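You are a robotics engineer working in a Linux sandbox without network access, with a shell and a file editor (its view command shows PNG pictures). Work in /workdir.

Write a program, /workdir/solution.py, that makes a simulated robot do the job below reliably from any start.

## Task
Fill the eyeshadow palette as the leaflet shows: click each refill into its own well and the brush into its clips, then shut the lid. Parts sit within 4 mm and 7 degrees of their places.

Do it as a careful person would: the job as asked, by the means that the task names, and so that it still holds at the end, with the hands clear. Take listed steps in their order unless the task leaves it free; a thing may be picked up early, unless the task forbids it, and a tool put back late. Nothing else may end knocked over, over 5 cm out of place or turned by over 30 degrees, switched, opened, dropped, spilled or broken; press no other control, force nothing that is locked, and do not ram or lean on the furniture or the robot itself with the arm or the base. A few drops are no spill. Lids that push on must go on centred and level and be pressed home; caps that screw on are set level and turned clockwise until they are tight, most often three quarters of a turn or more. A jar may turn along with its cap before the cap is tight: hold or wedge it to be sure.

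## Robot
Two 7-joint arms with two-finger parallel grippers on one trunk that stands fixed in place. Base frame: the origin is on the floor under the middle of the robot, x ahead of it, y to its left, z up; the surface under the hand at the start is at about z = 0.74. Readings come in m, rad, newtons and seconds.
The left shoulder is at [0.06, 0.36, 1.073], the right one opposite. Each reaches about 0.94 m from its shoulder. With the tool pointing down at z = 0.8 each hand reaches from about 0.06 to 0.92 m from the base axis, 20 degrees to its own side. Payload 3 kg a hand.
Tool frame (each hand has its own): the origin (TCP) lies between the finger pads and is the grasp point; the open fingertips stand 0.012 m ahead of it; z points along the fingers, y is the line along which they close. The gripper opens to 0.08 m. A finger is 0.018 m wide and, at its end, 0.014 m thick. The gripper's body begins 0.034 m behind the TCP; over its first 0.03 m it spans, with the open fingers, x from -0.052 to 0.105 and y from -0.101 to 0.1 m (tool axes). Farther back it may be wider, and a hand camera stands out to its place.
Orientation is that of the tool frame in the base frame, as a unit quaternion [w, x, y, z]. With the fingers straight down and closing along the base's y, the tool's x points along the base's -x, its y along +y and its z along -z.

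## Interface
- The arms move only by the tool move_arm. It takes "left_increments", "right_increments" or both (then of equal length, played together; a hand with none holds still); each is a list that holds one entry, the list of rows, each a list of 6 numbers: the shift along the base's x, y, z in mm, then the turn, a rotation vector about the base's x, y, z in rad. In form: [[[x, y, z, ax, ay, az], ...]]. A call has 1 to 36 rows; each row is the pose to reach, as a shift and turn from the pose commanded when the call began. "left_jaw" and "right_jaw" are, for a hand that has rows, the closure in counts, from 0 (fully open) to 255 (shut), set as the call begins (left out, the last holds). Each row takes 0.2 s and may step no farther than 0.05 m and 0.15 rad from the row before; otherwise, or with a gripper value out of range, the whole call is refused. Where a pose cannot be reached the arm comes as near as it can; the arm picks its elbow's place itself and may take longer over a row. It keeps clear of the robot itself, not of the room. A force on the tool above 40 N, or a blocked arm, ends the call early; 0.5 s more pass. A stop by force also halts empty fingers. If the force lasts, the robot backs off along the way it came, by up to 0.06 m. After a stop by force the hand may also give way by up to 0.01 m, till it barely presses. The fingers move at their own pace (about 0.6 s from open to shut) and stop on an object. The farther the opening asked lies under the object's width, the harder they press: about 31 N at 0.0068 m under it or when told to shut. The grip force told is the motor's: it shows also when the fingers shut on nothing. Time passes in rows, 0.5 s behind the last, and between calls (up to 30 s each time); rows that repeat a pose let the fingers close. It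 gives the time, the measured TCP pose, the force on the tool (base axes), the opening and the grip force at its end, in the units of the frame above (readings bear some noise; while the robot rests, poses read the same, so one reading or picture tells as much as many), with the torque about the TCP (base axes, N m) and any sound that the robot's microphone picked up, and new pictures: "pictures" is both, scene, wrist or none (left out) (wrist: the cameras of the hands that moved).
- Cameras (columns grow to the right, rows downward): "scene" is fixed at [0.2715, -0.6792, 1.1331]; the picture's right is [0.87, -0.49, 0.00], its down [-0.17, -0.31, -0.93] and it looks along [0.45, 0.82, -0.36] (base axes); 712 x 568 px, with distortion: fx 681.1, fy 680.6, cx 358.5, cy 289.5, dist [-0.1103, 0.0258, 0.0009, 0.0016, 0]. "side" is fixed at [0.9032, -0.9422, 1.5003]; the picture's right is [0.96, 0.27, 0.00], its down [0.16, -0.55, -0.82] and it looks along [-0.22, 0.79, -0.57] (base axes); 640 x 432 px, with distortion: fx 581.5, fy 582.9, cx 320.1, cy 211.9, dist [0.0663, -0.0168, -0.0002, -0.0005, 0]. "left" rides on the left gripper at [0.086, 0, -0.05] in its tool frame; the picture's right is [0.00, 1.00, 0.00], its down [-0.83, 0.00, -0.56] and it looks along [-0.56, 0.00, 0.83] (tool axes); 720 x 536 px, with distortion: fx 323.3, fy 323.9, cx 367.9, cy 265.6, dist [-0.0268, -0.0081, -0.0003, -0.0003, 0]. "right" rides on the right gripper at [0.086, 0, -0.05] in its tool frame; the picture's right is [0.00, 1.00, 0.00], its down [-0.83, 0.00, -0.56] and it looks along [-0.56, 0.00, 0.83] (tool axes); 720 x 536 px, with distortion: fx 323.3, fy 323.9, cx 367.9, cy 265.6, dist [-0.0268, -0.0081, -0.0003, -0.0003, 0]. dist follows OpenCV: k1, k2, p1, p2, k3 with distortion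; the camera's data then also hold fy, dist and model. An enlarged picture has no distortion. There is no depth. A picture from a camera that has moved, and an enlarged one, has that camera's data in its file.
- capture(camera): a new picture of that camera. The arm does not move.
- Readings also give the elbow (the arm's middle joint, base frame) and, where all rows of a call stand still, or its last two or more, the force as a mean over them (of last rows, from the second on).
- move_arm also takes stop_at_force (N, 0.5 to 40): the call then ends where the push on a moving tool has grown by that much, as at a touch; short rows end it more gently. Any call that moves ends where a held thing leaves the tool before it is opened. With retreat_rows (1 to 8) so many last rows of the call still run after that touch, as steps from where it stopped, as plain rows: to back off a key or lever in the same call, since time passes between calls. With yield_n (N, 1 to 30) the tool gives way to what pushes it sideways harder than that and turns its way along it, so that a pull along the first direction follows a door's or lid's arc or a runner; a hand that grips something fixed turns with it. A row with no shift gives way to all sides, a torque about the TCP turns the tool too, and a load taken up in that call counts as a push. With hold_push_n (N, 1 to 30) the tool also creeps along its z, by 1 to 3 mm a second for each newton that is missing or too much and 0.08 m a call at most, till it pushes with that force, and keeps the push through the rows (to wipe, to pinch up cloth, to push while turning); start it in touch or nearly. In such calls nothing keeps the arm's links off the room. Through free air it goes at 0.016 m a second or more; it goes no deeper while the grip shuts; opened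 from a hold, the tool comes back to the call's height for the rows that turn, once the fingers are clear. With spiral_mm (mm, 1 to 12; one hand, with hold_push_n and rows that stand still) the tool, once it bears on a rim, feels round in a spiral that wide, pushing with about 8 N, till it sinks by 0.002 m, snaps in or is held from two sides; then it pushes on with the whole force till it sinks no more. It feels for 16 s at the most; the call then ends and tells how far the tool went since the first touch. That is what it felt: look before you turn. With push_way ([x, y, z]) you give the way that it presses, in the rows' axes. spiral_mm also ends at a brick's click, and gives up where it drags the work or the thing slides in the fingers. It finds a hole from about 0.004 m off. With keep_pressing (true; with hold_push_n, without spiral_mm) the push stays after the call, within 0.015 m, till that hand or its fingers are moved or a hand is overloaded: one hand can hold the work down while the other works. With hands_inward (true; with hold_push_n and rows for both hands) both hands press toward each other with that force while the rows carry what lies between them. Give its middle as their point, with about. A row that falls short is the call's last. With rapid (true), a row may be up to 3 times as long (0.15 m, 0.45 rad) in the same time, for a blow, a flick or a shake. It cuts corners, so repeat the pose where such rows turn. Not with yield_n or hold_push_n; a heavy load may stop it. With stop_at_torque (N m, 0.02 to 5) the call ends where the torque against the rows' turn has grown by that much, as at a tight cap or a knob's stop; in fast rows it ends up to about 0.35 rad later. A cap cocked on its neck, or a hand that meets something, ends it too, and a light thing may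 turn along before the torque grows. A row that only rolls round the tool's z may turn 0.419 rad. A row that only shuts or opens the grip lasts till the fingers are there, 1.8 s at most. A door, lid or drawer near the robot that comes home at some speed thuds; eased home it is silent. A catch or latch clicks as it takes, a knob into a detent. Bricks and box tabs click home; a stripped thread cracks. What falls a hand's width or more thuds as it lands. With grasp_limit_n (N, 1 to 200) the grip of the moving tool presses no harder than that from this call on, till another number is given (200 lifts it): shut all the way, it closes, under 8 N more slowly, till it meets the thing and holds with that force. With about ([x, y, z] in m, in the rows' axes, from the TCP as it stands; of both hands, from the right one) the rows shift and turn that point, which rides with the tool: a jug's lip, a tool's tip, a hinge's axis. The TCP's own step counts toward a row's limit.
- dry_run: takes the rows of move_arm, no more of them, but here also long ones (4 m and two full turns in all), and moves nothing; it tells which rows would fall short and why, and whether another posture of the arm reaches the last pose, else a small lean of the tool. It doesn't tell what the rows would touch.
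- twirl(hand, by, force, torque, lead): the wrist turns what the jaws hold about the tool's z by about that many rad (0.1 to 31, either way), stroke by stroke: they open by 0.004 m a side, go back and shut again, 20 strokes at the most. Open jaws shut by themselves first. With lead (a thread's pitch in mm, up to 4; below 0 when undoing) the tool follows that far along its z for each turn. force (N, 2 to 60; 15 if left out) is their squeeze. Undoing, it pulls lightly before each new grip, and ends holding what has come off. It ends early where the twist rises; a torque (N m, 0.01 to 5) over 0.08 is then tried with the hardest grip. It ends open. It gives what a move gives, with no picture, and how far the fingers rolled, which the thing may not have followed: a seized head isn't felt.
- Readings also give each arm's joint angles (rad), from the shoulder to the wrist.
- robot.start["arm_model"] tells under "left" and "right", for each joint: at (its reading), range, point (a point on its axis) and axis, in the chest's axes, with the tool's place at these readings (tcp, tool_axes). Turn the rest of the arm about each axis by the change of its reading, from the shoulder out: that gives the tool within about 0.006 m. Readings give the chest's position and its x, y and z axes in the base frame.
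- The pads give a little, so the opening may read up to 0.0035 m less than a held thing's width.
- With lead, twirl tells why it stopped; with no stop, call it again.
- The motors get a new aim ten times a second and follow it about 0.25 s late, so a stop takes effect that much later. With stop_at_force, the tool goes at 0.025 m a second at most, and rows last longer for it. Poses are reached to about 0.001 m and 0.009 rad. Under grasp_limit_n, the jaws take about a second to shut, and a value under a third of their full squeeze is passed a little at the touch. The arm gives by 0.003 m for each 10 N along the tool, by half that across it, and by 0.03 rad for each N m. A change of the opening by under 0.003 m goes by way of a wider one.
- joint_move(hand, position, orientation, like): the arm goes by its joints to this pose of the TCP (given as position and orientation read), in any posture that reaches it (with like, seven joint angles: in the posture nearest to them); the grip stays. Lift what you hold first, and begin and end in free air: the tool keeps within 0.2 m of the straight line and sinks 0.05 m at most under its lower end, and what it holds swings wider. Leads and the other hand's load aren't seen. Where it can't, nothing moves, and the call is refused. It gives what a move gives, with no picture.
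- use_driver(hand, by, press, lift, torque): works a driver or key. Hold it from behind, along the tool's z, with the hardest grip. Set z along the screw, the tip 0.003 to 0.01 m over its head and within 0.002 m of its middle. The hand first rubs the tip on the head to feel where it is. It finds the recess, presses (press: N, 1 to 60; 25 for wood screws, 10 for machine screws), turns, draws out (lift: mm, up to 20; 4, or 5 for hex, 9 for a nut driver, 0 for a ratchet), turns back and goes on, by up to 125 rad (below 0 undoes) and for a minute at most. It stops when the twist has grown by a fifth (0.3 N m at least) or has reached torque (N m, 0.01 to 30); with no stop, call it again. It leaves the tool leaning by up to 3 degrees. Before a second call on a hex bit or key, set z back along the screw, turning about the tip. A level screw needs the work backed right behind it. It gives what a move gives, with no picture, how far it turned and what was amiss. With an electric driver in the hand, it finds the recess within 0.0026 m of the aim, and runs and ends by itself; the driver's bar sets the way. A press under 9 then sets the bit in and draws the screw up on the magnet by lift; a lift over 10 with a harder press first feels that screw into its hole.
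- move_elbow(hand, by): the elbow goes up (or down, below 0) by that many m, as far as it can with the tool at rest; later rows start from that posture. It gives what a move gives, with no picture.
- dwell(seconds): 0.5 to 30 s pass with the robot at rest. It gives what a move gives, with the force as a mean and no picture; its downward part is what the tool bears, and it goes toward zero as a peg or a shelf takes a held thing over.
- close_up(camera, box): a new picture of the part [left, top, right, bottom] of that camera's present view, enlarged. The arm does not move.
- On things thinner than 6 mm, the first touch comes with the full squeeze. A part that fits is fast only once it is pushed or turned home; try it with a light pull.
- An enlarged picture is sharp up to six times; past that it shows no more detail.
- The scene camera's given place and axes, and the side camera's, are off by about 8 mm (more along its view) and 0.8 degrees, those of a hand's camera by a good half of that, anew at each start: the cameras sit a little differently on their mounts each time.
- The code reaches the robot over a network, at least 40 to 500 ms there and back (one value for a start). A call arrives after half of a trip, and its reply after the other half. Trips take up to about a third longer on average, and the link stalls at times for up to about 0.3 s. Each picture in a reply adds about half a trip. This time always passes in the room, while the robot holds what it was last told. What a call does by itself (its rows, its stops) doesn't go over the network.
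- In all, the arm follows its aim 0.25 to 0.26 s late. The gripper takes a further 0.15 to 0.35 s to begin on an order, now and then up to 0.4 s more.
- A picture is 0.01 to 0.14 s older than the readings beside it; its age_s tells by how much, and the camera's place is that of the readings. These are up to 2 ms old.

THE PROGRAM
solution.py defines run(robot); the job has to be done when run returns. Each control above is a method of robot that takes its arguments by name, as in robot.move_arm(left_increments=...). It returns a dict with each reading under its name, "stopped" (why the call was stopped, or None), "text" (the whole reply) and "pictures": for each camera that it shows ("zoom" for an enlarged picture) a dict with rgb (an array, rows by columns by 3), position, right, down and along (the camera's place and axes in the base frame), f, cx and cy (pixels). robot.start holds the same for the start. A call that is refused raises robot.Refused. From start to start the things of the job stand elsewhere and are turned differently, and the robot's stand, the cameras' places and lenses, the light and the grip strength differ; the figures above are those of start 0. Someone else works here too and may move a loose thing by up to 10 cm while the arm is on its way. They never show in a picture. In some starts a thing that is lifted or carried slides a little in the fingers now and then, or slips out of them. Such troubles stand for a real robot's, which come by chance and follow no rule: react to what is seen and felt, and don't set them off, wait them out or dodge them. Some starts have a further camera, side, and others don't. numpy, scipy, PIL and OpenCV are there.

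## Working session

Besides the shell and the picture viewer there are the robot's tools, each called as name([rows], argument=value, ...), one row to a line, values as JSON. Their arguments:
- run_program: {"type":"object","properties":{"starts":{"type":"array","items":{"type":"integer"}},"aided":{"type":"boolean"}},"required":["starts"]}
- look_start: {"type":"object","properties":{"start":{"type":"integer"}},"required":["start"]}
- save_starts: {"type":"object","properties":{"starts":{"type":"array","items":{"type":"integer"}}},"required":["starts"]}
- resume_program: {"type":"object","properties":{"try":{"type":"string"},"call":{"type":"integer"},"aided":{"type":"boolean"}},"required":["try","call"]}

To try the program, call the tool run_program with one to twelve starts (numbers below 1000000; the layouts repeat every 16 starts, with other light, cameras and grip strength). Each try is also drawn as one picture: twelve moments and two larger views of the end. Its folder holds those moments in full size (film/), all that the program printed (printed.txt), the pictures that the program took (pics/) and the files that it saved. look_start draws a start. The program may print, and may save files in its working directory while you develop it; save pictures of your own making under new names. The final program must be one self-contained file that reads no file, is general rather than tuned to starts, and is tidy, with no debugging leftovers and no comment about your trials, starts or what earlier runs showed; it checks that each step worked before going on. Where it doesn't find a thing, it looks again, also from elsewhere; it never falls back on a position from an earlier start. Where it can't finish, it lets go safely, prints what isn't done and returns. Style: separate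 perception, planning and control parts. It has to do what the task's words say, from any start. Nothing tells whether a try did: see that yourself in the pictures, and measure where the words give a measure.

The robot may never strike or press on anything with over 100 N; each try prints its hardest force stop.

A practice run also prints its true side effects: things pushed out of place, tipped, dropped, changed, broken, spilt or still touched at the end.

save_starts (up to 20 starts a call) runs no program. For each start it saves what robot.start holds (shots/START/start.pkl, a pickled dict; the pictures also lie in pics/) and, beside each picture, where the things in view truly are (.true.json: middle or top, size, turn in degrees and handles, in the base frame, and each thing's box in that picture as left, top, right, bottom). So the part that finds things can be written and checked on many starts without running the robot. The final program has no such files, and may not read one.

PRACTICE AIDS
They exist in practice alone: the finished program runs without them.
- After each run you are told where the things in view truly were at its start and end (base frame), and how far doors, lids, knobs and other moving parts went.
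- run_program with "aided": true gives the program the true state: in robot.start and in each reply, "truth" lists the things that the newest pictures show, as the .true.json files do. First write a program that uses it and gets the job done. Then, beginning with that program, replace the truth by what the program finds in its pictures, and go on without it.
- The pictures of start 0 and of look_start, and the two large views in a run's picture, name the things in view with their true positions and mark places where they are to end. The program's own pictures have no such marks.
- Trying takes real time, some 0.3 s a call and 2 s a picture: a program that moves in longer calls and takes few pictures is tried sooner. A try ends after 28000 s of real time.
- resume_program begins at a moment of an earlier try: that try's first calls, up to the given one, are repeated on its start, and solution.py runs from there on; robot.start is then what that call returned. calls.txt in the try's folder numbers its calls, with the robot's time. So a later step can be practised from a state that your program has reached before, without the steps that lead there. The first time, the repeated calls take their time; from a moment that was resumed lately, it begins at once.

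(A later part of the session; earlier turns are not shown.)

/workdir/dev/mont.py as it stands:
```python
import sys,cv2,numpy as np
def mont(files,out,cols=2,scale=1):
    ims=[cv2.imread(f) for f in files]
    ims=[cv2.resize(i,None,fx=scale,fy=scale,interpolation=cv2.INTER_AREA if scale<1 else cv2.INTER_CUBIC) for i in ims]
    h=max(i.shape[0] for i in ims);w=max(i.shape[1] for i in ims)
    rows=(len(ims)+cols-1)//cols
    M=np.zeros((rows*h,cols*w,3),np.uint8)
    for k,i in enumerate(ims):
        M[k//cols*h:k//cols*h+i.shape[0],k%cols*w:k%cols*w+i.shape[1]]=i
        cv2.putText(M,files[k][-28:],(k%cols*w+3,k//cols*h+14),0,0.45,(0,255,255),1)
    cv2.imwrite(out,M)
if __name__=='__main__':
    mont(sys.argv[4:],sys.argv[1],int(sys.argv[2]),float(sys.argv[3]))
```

View /workdir/dev/m1.png

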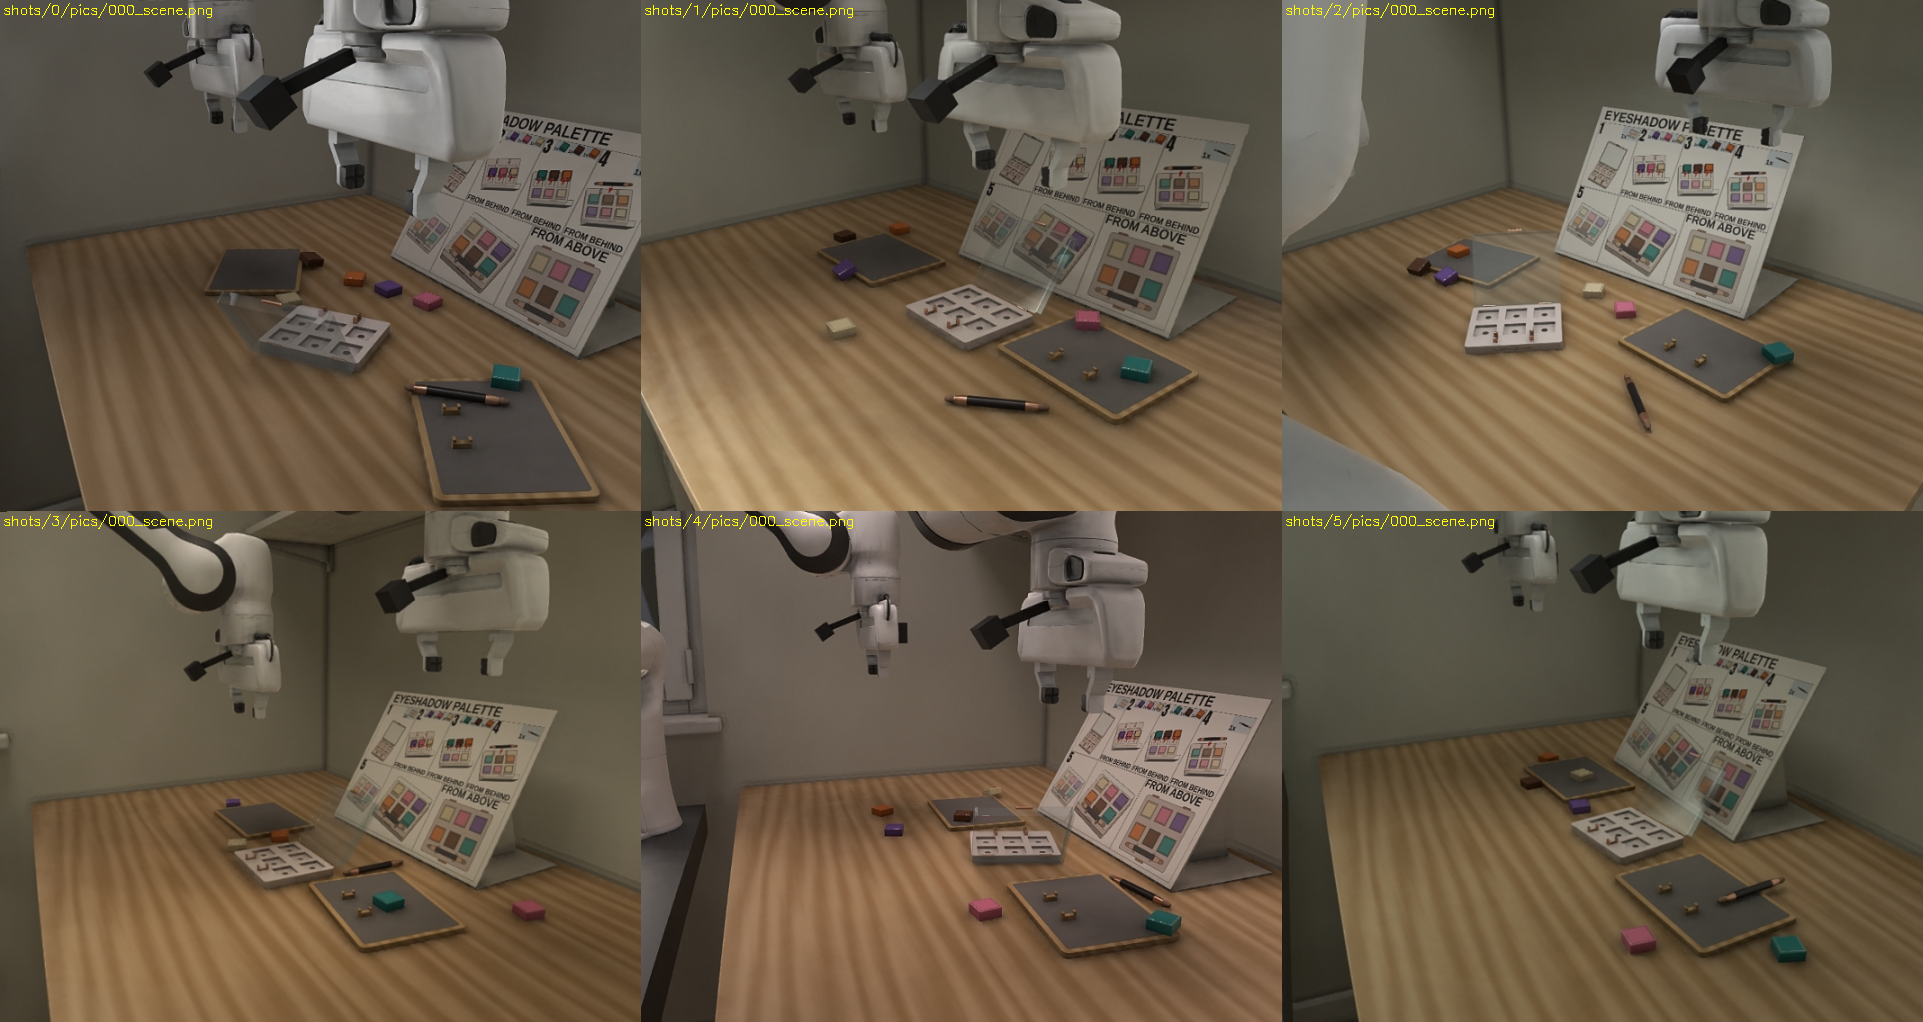

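View /workdir/dev/m2.png

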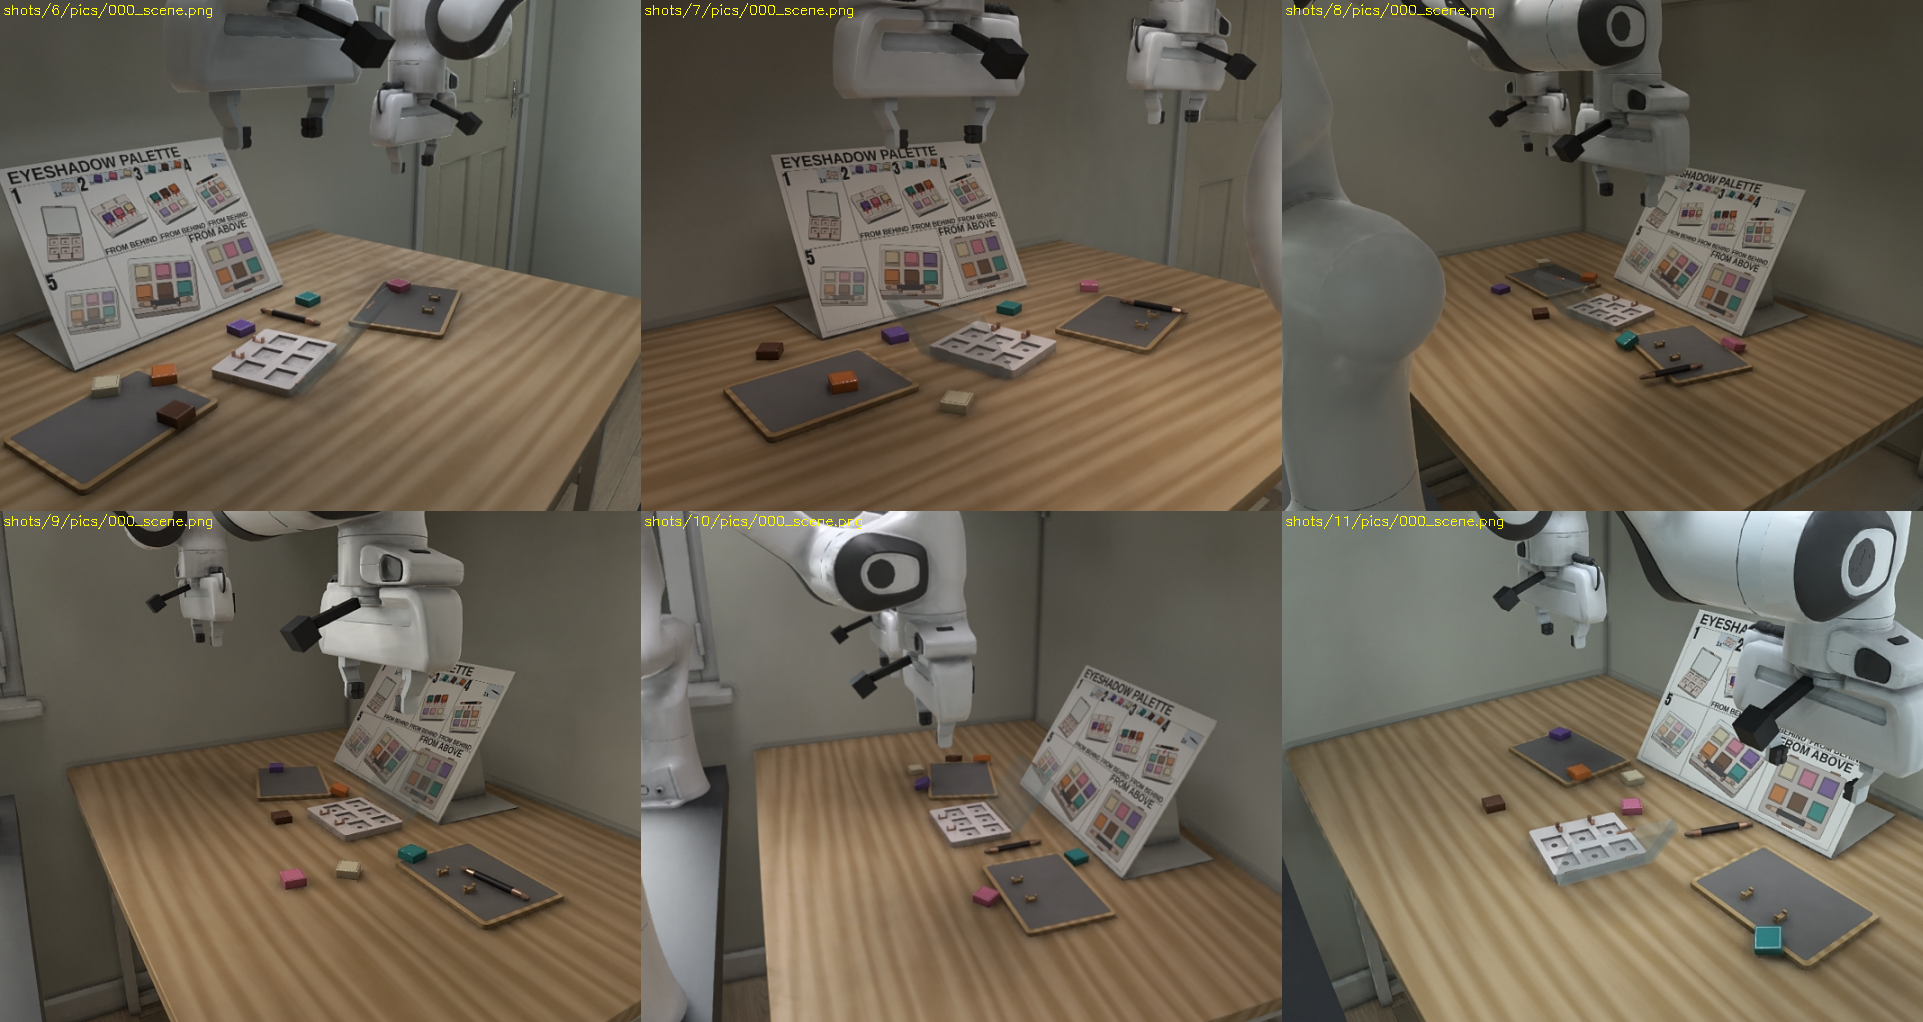

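```bash
cd /workdir; cat > solution.py <<'E'
import numpy as np, cv2, pickle
from scipy.spatial.transform import Rotation as Rot
def R_of(q): return Rot.from_quat([q[1],q[2],q[3],q[0]]).as_matrix()
def run(robot):
    st=robot.start
    print(st.get('truth'))
    print([m for m in dir(robot) if not m.startswith('_')])
    cur={h:[np.array(st[h+'_position']),R_of(st[h+'_orientation'])] for h in('left','right')}
    def go(h,p,R=None,**kw):
        p0,R0=cur[h]; R=R0 if R is None else R
        rv=Rot.from_matrix(R@R0.T).as_rotvec(); d=np.array(p)-p0
        n=int(max(np.linalg.norm(d)/0.04,np.linalg.norm(rv)/0.12))+1
        rows=[list(d*1000*(i+1)/n)+list(rv*(i+1)/n) for i in range(n)]
        r=robot.move_arm(**{h+'_increments':[rows]},**kw)
        cur[h]=[np.array(p),R]
        print(r['text'])
        return r
    R0=cur['left'][1]
    go('right',[0.45,-0.4,1.05])
    r=go('left',[0.55,0.0,1.05],Rot.from_rotvec([0,-0.5,0]).as_matrix()@R0,pictures='both')
    r=robot.close_up(camera='left',box=[200,130,540,400]);print(r['text']); print({k:v for k,v in r['pictures']['zoom'].items() if k!='rgb'},r['pictures']['zoom']['rgb'].shape)
    r=go('left',[0.63,-0.025,0.90],R0,pictures='wrist')
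    r=robot.close_up(camera='left',box=[200,130,540,400]);print(r['text'])
    r=go('left',[0.66,-0.025,0.92],Rot.from_rotvec([0,0.5,0]).as_matrix()@R0,pictures='wrist')
    r=robot.close_up(camera='left',box=[200,130,540,400]);print(r['text'])
    r=go('left',[0.56,-0.025,0.82],R0,pictures='wrist')
    r=robot.close_up(camera='left',box=[200,130,540,400]);print(r['text'])
    r=go('left',[0.56,-0.025,0.92],R0)
    r=go('left',[0.54,-0.209,0.92],R0)
    r=go('left',[0.52,-0.209,0.82],R0,pictures='wrist')
    r=robot.close_up(camera='left',box=[200,130,540,400]);print(r['text'])
    r=go('left',[0.54,-0.209,0.92],R0)
    r=go('left',[0.48,0.053,0.92],R0)
    r=go('left',[0.48,0.053,0.80],R0,pictures='wrist')
    r=robot.close_up(camera='left',box=[280,200,460,340]);print(r['text'])
    r=robot.close_up(camera='scene',box=[350,110,690,380]);print(r['text'])
    r=robot.close_up(camera='scene',box=[280,270,480,400]);print(r['text'])
E
```

```text
(no output)
```

run_program(starts=[1], aided=true)

```text
start 1: the program ran to its end; ended at 19 s after 19 calls; force stops 0; side effects: none; picture: runs/002_start1/film.png
truly, at the start (base frame, m): palette case middle [0.649, -0.025, 0.751], turned -90.0 degrees; cream eyeshadow refill middle [0.491, 0.053, 0.747], turned -9.0 degrees; pink eyeshadow refill middle [0.749, -0.155, 0.756], turned 42.0 degrees; purple eyeshadow refill middle [0.589, 0.224, 0.753], turned -6.0 degrees; orange eyeshadow refill middle [0.781, 0.357, 0.747], turned -99.0 degrees; brown eyeshadow refill middle [0.676, 0.388, 0.747], turned -176.0 degrees; teal eyeshadow refill middle [0.7, -0.274, 0.756], turned -63.0 degrees; eyeshadow brush middle [0.541, -0.209, 0.745], turned -49.0 degrees; refill board middle [0.673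, 0.255, 0.744], turned -90.0 degrees; brush board middle [0.691, -0.219, 0.75], turned -92.0 degrees; palette lid middle [0.756, -0.025, 0.797], turned to 125.0 degrees (shut 0.0, open 125.0); palette leaflet middle [0.893, -0.029, 0.873], turned -87.0 degrees
truly, at the end (base frame, m): palette case middle [0.649, -0.025, 0.751], turned -90.0 degrees; cream eyeshadow refill middle [0.491, 0.053, 0.747], turned -9.0 degrees; pink eyeshadow refill middle [0.749, -0.155, 0.756], turned 42.0 degrees; purple eyeshadow refill middle [0.589, 0.224, 0.753], turned -6.0 degrees; orange eyeshadow refill middle [0.781, 0.357, 0.747], turned -99.0 degrees; brown eyeshadow refill middle [0.676, 0.388, 0.747], turned -176.0 degrees; teal eyeshadow refill middle [0.7, -0.274, 0.756], turned -63.0 degrees; eyeshadow brush middle [0.541, -0.209, 0.745], turned -49.0 degrees; refill board middle [0.673, 0.255, 0.744], turned -90.0 degrees; palette lid middle [0.756, -0.025, 0.797], turned to 125.0 degrees (shut 0.0, open 125.0); brush board middle [0.691, -0.219, 0.75], turned -92.0 degrees; palette leaflet middle [0.893, -0.029, 0.873], turned -87.0 degrees
truly, parts that move: palette lid turns from 0 (shut) to 125 (open) degrees: 125 at the start, 125 to 125 on the way, 125 at the end
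101, 0.921]
left_orientation: [0.001, 0.001, 1.0, 0.001]
left_force: [0.0, -1.0, -0.3]
left_torque: [-0.01, 0.03, 0.04]
left_grip_width: 0.0799
left_gripper_force: 0.0
left_joint angles: [0.737, 0.787, 0.194, 1.292, -0.159, 1.075, 0.948]
left_elbow: [0.259, 0.1595, 1.2382]
right_position: [0.4508, -0.4, 1.0495]
right_orientation: [0.0, 0.0, 1.0, 0.0]
right_force: [0.7, 0.4, 0.9]
right_torque: [0.01, 0.0, 0.0]
right_grip_width: 0.0802
right_gripper_force: 0.1
right_joint angles: [0.023, -0.454, -0.119, 2.588, -0.063, 1.005, -0.052]
right_elbow: [-0.0061, -0.3714, 1.3925]
left joints allow a turn about the tool's z of: [4.887, -1.222]
chest position: [0.0002, -0.0, 1.0731]
chest axes: [[1.0, 0.0, -0.0001], [0.0, 1.0, 0.0001], [0.0001, -0.0001, 1.0]]
t: 17.1
left_position: [0.4798, 0.0525, 0.9214]
left_orientation: [0.003, 0.001, 1.0, -0.001]
left_force: [0.1, -1.0, 0.3]
left_torque: [0.03, -0.01, -0.02]
left_grip_width: 0.0799
left_gripper_force: 0.0
left_joint angles: [0.407, 0.141, 0.225, 2.321, -0.052, 0.677, 0.668]
left_elbow: [0.1685, 0.2926, 1.3725]
right_position: [0.451, -0.4, 1.0494]
right_orientation: [0.0, 0.0, 1.0, 0.0]
right_force: [0.4, -0.2, -0.2]
right_torque: [0.03, 0.01, -0.02]
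right_grip_width: 0.0802
right_gripper_force: 0.1
right_joint angles: [0.023, -0.454, -0.12, 2.588, -0.061, 1.005, -0.052]
right_elbow: [-0.0061, -0.3714, 1.3925]
left joints allow a turn about the tool's z of: [4.363, -1.396]
chest position: [0.0003, -0.0001, 1.0731]
chest axes: [[1.0, 0.0001, -0.0002], [-0.0001, 1.0, 0.0002], [0.0002, -0.0002, 1.0]]
t: 18.6
left_position: [0.4814, 0.0513, 0.8014]
left_orientation: [0.002, 0.001, 1.0, 0.001]
left_force: [0.0, -0.1, -1.1]
left_torque: [-0.02, 0.02, 0.01]
left_grip_width: 0.0799
left_gripper_force: 0.1
left_joint angles: [0.45, 0.429, 0.162, 2.306, -0.175, 0.415, 0.757]
left_elbow: [0.2403, 0.2588, 1.3265]
right_position: [0.4509, -0.4001, 1.0496]
right_orientation: [0.0, 0.0, 1.0, 0.0]
right_force: [0.3, -0.3, 0.3]
right_torque: [-0.01, 0.03, 0.03]
right_grip_width: 0.0802
right_gripper_force: 0.2
right_joint angles: [0.023, -0.454, -0.12, 2.588, -0.063, 1.005, -0.052]
right_elbow: [-0.0061, -0.3714, 1.3925]
left joints allow a turn about the tool's z of: [5.061, -2.094]
chest position: [0.0003, 0.0001, 1.0731]
chest axes: [[1.0, 0.0, -0.0001], [0.0, 1.0, 0.0], [0.0001, 0.0, 1.0]]
3.85 times; it has an f, cx and cy of its own
2.03 times; it has an f, cx and cy of its own
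3.54 times; it has an f, cx and cy of its own
```

look_start(start=1)

```text
t: 0.0
left_position: [0.6293, 0.1993, 0.9954]
left_orientation: [0.0, 0.0, 1.0, 0.0]
left_force: [-0.2, 0.0, 0.1]
left_torque: [0.02, 0.0, 0.03]
left_grip_width: 0.0799
left_gripper_force: 0.0
left_joint angles: [0.195, 0.209, 0.084, 2.0, -0.021, 0.932, 0.291]
left_elbow: [0.2001, 0.3247, 1.3648]
right_position: [0.5503, -0.2262, 1.0099]
right_orientation: [0.0, 0.0, 1.0, 0.0]
right_force: [-0.1, -0.1, -0.6]
right_torque: [-0.01, 0.01, -0.03]
right_grip_width: 0.0802
right_gripper_force: 0.0
right_joint angles: [0.185, -0.044, 0.08, 2.288, 0.005, 0.895, 0.264]
right_elbow: [0.1246, -0.3391, 1.3894]
chest position: [0.0001, 0.0001, 1.0731]
chest axes: [[1.0, 0.0004, 0.0], [-0.0004, 1.0, 0.0], [0.0, 0.0, 1.0]]
pictures: runs/003_start1/pics/000_scene.png, runs/003_start1/pics/000_right.png, runs/003_start1/pics/000_left.png, runs/003_start1/pics/000_side.png
```

```bash
cd /workdir; ls -R runs/002_start1; cat runs/002_start1/calls.txt | cut -c1-200; head -c 5000 runs/002_start1/printed.txt
```

```text
runs/002_start1:
calls.txt
film
film.png
pics
printed.txt
solution.py

runs/002_start1/film:
00_0s.png
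01_0s.png
02_4s.png
03_4s.png
04_4s.png
05_10s.png
06_10s.png
07_15s.png
08_15s.png
09_15s.png
10_19s.png
11_19s.png

runs/002_start1/pics:
000_left.json
000_left.png
000_right.json
000_right.png
000_scene.json
000_scene.png
000_side.json
000_side.png
002_left.json
002_left.png
002_scene.json
002_scene.png
003_zoom.json
003_zoom.png
004_left.json
004_left.png
005_zoom.json
005_zoom.png
006_left.json
006_left.png
007_zoom.json
007_zoom.png
008_left.json
008_left.png
010_zoom.json
010_zoom.png
013_left.json
013_left.png
014_zoom.json
014_zoom.png
018_left.json
018_left.png
019_zoom.json
019_zoom.png
020_zoom.json
020_zoom.png
021_zoom.json
021_zoom.png
1 1.8 s move_arm
2 3.6 s move_arm
3 3.7 s close_up
4 5.4 s move_arm
5 5.5 s close_up
6 7.7 s move_arm
7 7.8 s close_up
8 9.7 s move_arm
9 9.8 s close_up
10 11.0 s move_arm
11 12.6 s move_arm
12 13.8 s move_arm
13 13.9 s close_up
14 15.1 s move_arm
15 17.1 s move_arm
16 18.6 s move_arm
17 18.7 s close_up
18 18.9 s close_up
19 19.0 s close_up
[{'name': 'palette case', 'centre': [0.649, -0.025, 0.751], 'size': [0.14, 0.12, 0.023], 'yaw': -90.0, 'tilt': 0, 'foot_top_z': [0.74, 0.763]}, {'name': 'cream eyeshadow refill', 'centre': [0.491, 0.053, 0.747], 'size': [0.032, 0.032, 0.014], 'yaw': -9.0, 'tilt': 0, 'foot_top_z': [0.74, 0.754]}, {'name': 'pink eyeshadow refill', 'centre': [0.749, -0.155, 0.756], 'size': [0.032, 0.032, 0.014], 'yaw': 42.0, 'tilt': 0, 'foot_top_z': [0.749, 0.763]}, {'name': 'purple eyeshadow refill', 'centre': [0.589, 0.224, 0.753], 'size': [0.032, 0.032, 0.014], 'yaw': -6.0, 'tilt': 23, 'foot_top_z': [0.739, 0.766]}, {'name': 'orange eyeshadow refill', 'centre': [0.781, 0.357, 0.747], 'size': [0.032, 0.032, 0.014], 'yaw': -99.0, 'tilt': 0, 'foot_top_z': [0.74, 0.754]}, {'name': 'brown eyeshadow refill', 'centre':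 [0.676, 0.388, 0.747], 'size': [0.032, 0.032, 0.014], 'yaw': -176.0, 'tilt': 0, 'foot_top_z': [0.74, 0.754]}, {'name': 'teal eyeshadow refill', 'centre': [0.7, -0.274, 0.756], 'size': [0.032, 0.032, 0.014], 'yaw': -63.0, 'tilt': 0, 'foot_top_z': [0.749, 0.763]}, {'name': 'eyeshadow brush', 'centre': [0.541, -0.209, 0.745], 'size': [0.116, 0.011, 0.011], 'yaw': -49.0, 'tilt': 0, 'foot_top_z': [0.74, 0.751]}, {'name': 'refill board', 'centre': [0.673, 0.255, 0.744], 'size': [0.2, 0.15, 0.009], 'yaw': -90.0, 'tilt': 0, 'foot_top_z': [0.74, 0.749]}, {'name': 'brush board', 'centre': [0.691, -0.219, 0.75], 'size': [0.2, 0.15, 0.02], 'yaw': -92.0, 'tilt': 0, 'foot_top_z': [0.74, 0.76]}, {'name': 'palette lid', 'centre': [0.756, -0.025, 0.797], 'handles': [[0.787, -0.025, 0.85]], 'moves': 'turns', 'axis': [0.0, 1.0, 0.0], 'pivot': [0.71, -0.025, 0.754], 'now': 125.0, 'shut_open': [0.0, 125.0]}, {'name': 'palette leaflet', 'centre': [0.893, -0.029, 0.873], 'size': [0.42, 0.193, 0.265], 'yaw': -87.0, 'tilt': 0, 'foot_top_z': [0.74, 1.005]}]
['Refused', 'start']
t: 1.8
left_position: [0.6294, 0.1992, 0.9952]
left_orientation: [0.0, -0.001, 1.0, 0.0]
left_force: [0.4, 0.7, -0.1]
left_torque: [-0.02, 0.04, 0.02]
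left_grip_width: 0.0799
left_gripper_force: 0.1
left_joint angles: [0.195, 0.209, 0.084, 2.002, -0.021, 0.932, 0.291]
left_elbow: [0.2001, 0.3247, 1.3648]
right_position: [0.4498, -0.4004, 1.0496]
right_orientation: [0.001, -0.001, 1.0, 0.002]
right_force: [-0.2, 0.5, 0.1]
right_torque: [0.0, 0.0, -0.01]
right_grip_width: 0.0802
right_gripper_force: 0.2
right_joint angles: [0.023, -0.459, -0.122, 2.592, -0.061, 1.004, -0.056]
right_elbow: [-0.0066, -0.3731, 1.392]
right joints allow a turn about the tool's z of: [2.967, -4.363]
chest position: [0.0002, 0.0002, 1.0731]
chest axes: [[1.0, 0.0, -0.0001], [0.0, 1.0, 0.0], [0.0001, 0.0, 1.0]]
t: 3.6
left_position: [0.5498, 0.0004, 1.0494]
left_orientation: [0.249, -0.002, 0.969, -0.001]
left_force: [0.2, 0.1, 0.3]
left_torque: [-0.04, 0.02, -0.02]
left_grip_width: 0.0799
left_gripper_force: 0.1
left_joint angles: [0.468, 0.058, 0.204, 2.178, -0.599, 0.583, 1.126]
left_elbow: [0.1417, 0.2987, 1.3843]
right_position: [0.4506, -0.3996, 1.0496]
right_orientation: [0.0, 0.0, 1.0, 0.0]
right_force: [0.2, 0.0, -0.1]
right_torque: [-0.02, -0.02, -0.02]
right_grip_width: 0.0802
right_gripper_force: 0.1
right_joint angles: [0.023, -0.454, -0.119, 2.588, -0.063, 1.005, -0.052]
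right_elbow: [-0.0061, -0.3714, 1.3925]
left joints allow a turn about the tool's z of: [4.712, -0.873]
chest position: [0.0002, 0.0003, 1.0731]
chest axes: [[1.0, 0.0, -0.0001], [0.0, 1.0, -0.0002], [0.0001, 0.0002, 1.0]]
1.97 times; it has an f, cx and cy of its own
{'position': array([4.4950e-01, 2.0000e-04, 1.0521e+00]), 'right': array([-0.002,  1.   , -0.003]), 'down': array([0.4548, 0.0036, 0.8906]), 'along': array([ 8.906e-01,  5.000e-04, -4.548e-01]), 'f': 638.1, 'cx': 355.4, 'cy': 270.9, 'age_s': 0.047} (540, 720, 3)
t: 5.4
left_position: [0.629, -0.0259, 0.8995]
left_orientation: [-0.001, 0.001, 1.0, 0.0]
left_force: [-1.7, -0.2, 0.8]
left_torque: [-0.01, -0.07, -0.01]
left_grip_width: 0.0799
left_gripper_force: 0.0
left_joint angles: [0.37, 0.632, 0.267, 1.634, -0.199, 0.904, 0.709]
left_elbow: [0.2834, 0.2504, 1.2824]
right_position: [0.4504, -0.4, 1.0499]
right_orientation: [0.001, 0.0, 1.0, 0.0]
right_force: [-0.6, 1.0, 0.1]
right_torque: [0.02, -0.04, 0.0]
right_grip_width: 0.0802
right_gripper_force: 0.0
right_joint angles: [0.023, -0.456, -0.119, 2.588, -0.063, 1.005, -0.052]
right_elbow: [-0.0061, -0.3714, 1.3925]
left joints allow a turn about the tool's z of: [4.712, -1.92]
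chest position: [-0.0003, 0.0001, 1.0731]
chest axes: [[1.0, 0.0, 0.0004], [0.0, 1.0, 0.0001], [-0.0004, -0.0001, 1.0]]
1.97 times; it has an f, cx and cy of its own
t: 7.7
left_position: [0.6582, -0.0241, 0.9196]
left_orientation: [-0.246, 0.0, 0.969, -0.001]
left_force: [0.5, 0.0, 0.5]
left_torque: [-0.01, 0.04, 0.01]
left_grip_width: 0.0799
left_gripper_force: 0.0
left_joint angles: [0.414, 1.176, 0.246, 0.574, 0.033, 1.831, 0.564]
left_elbow: [0.3452, 0.2104, 1.1225]
right_position: [0.451, -0.3999, 1.0495]
right_orient
```

```bash
cd /workdir; P=runs/002_start1/pics; python3 dev/mont.py dev/m1.png 2 1.3 $P/003_zoom.png $P/020_zoom.png $P/005_zoom.png $P/007_zoom.png;  python3 dev/mont.py dev/m2.png 3 0.9 $P/008_left.png $P/010_zoom.png $P/014_zoom.png $P/018_left.png $P/019_zoom.png $P/021_zoom.png
```

```text
(no output)
```

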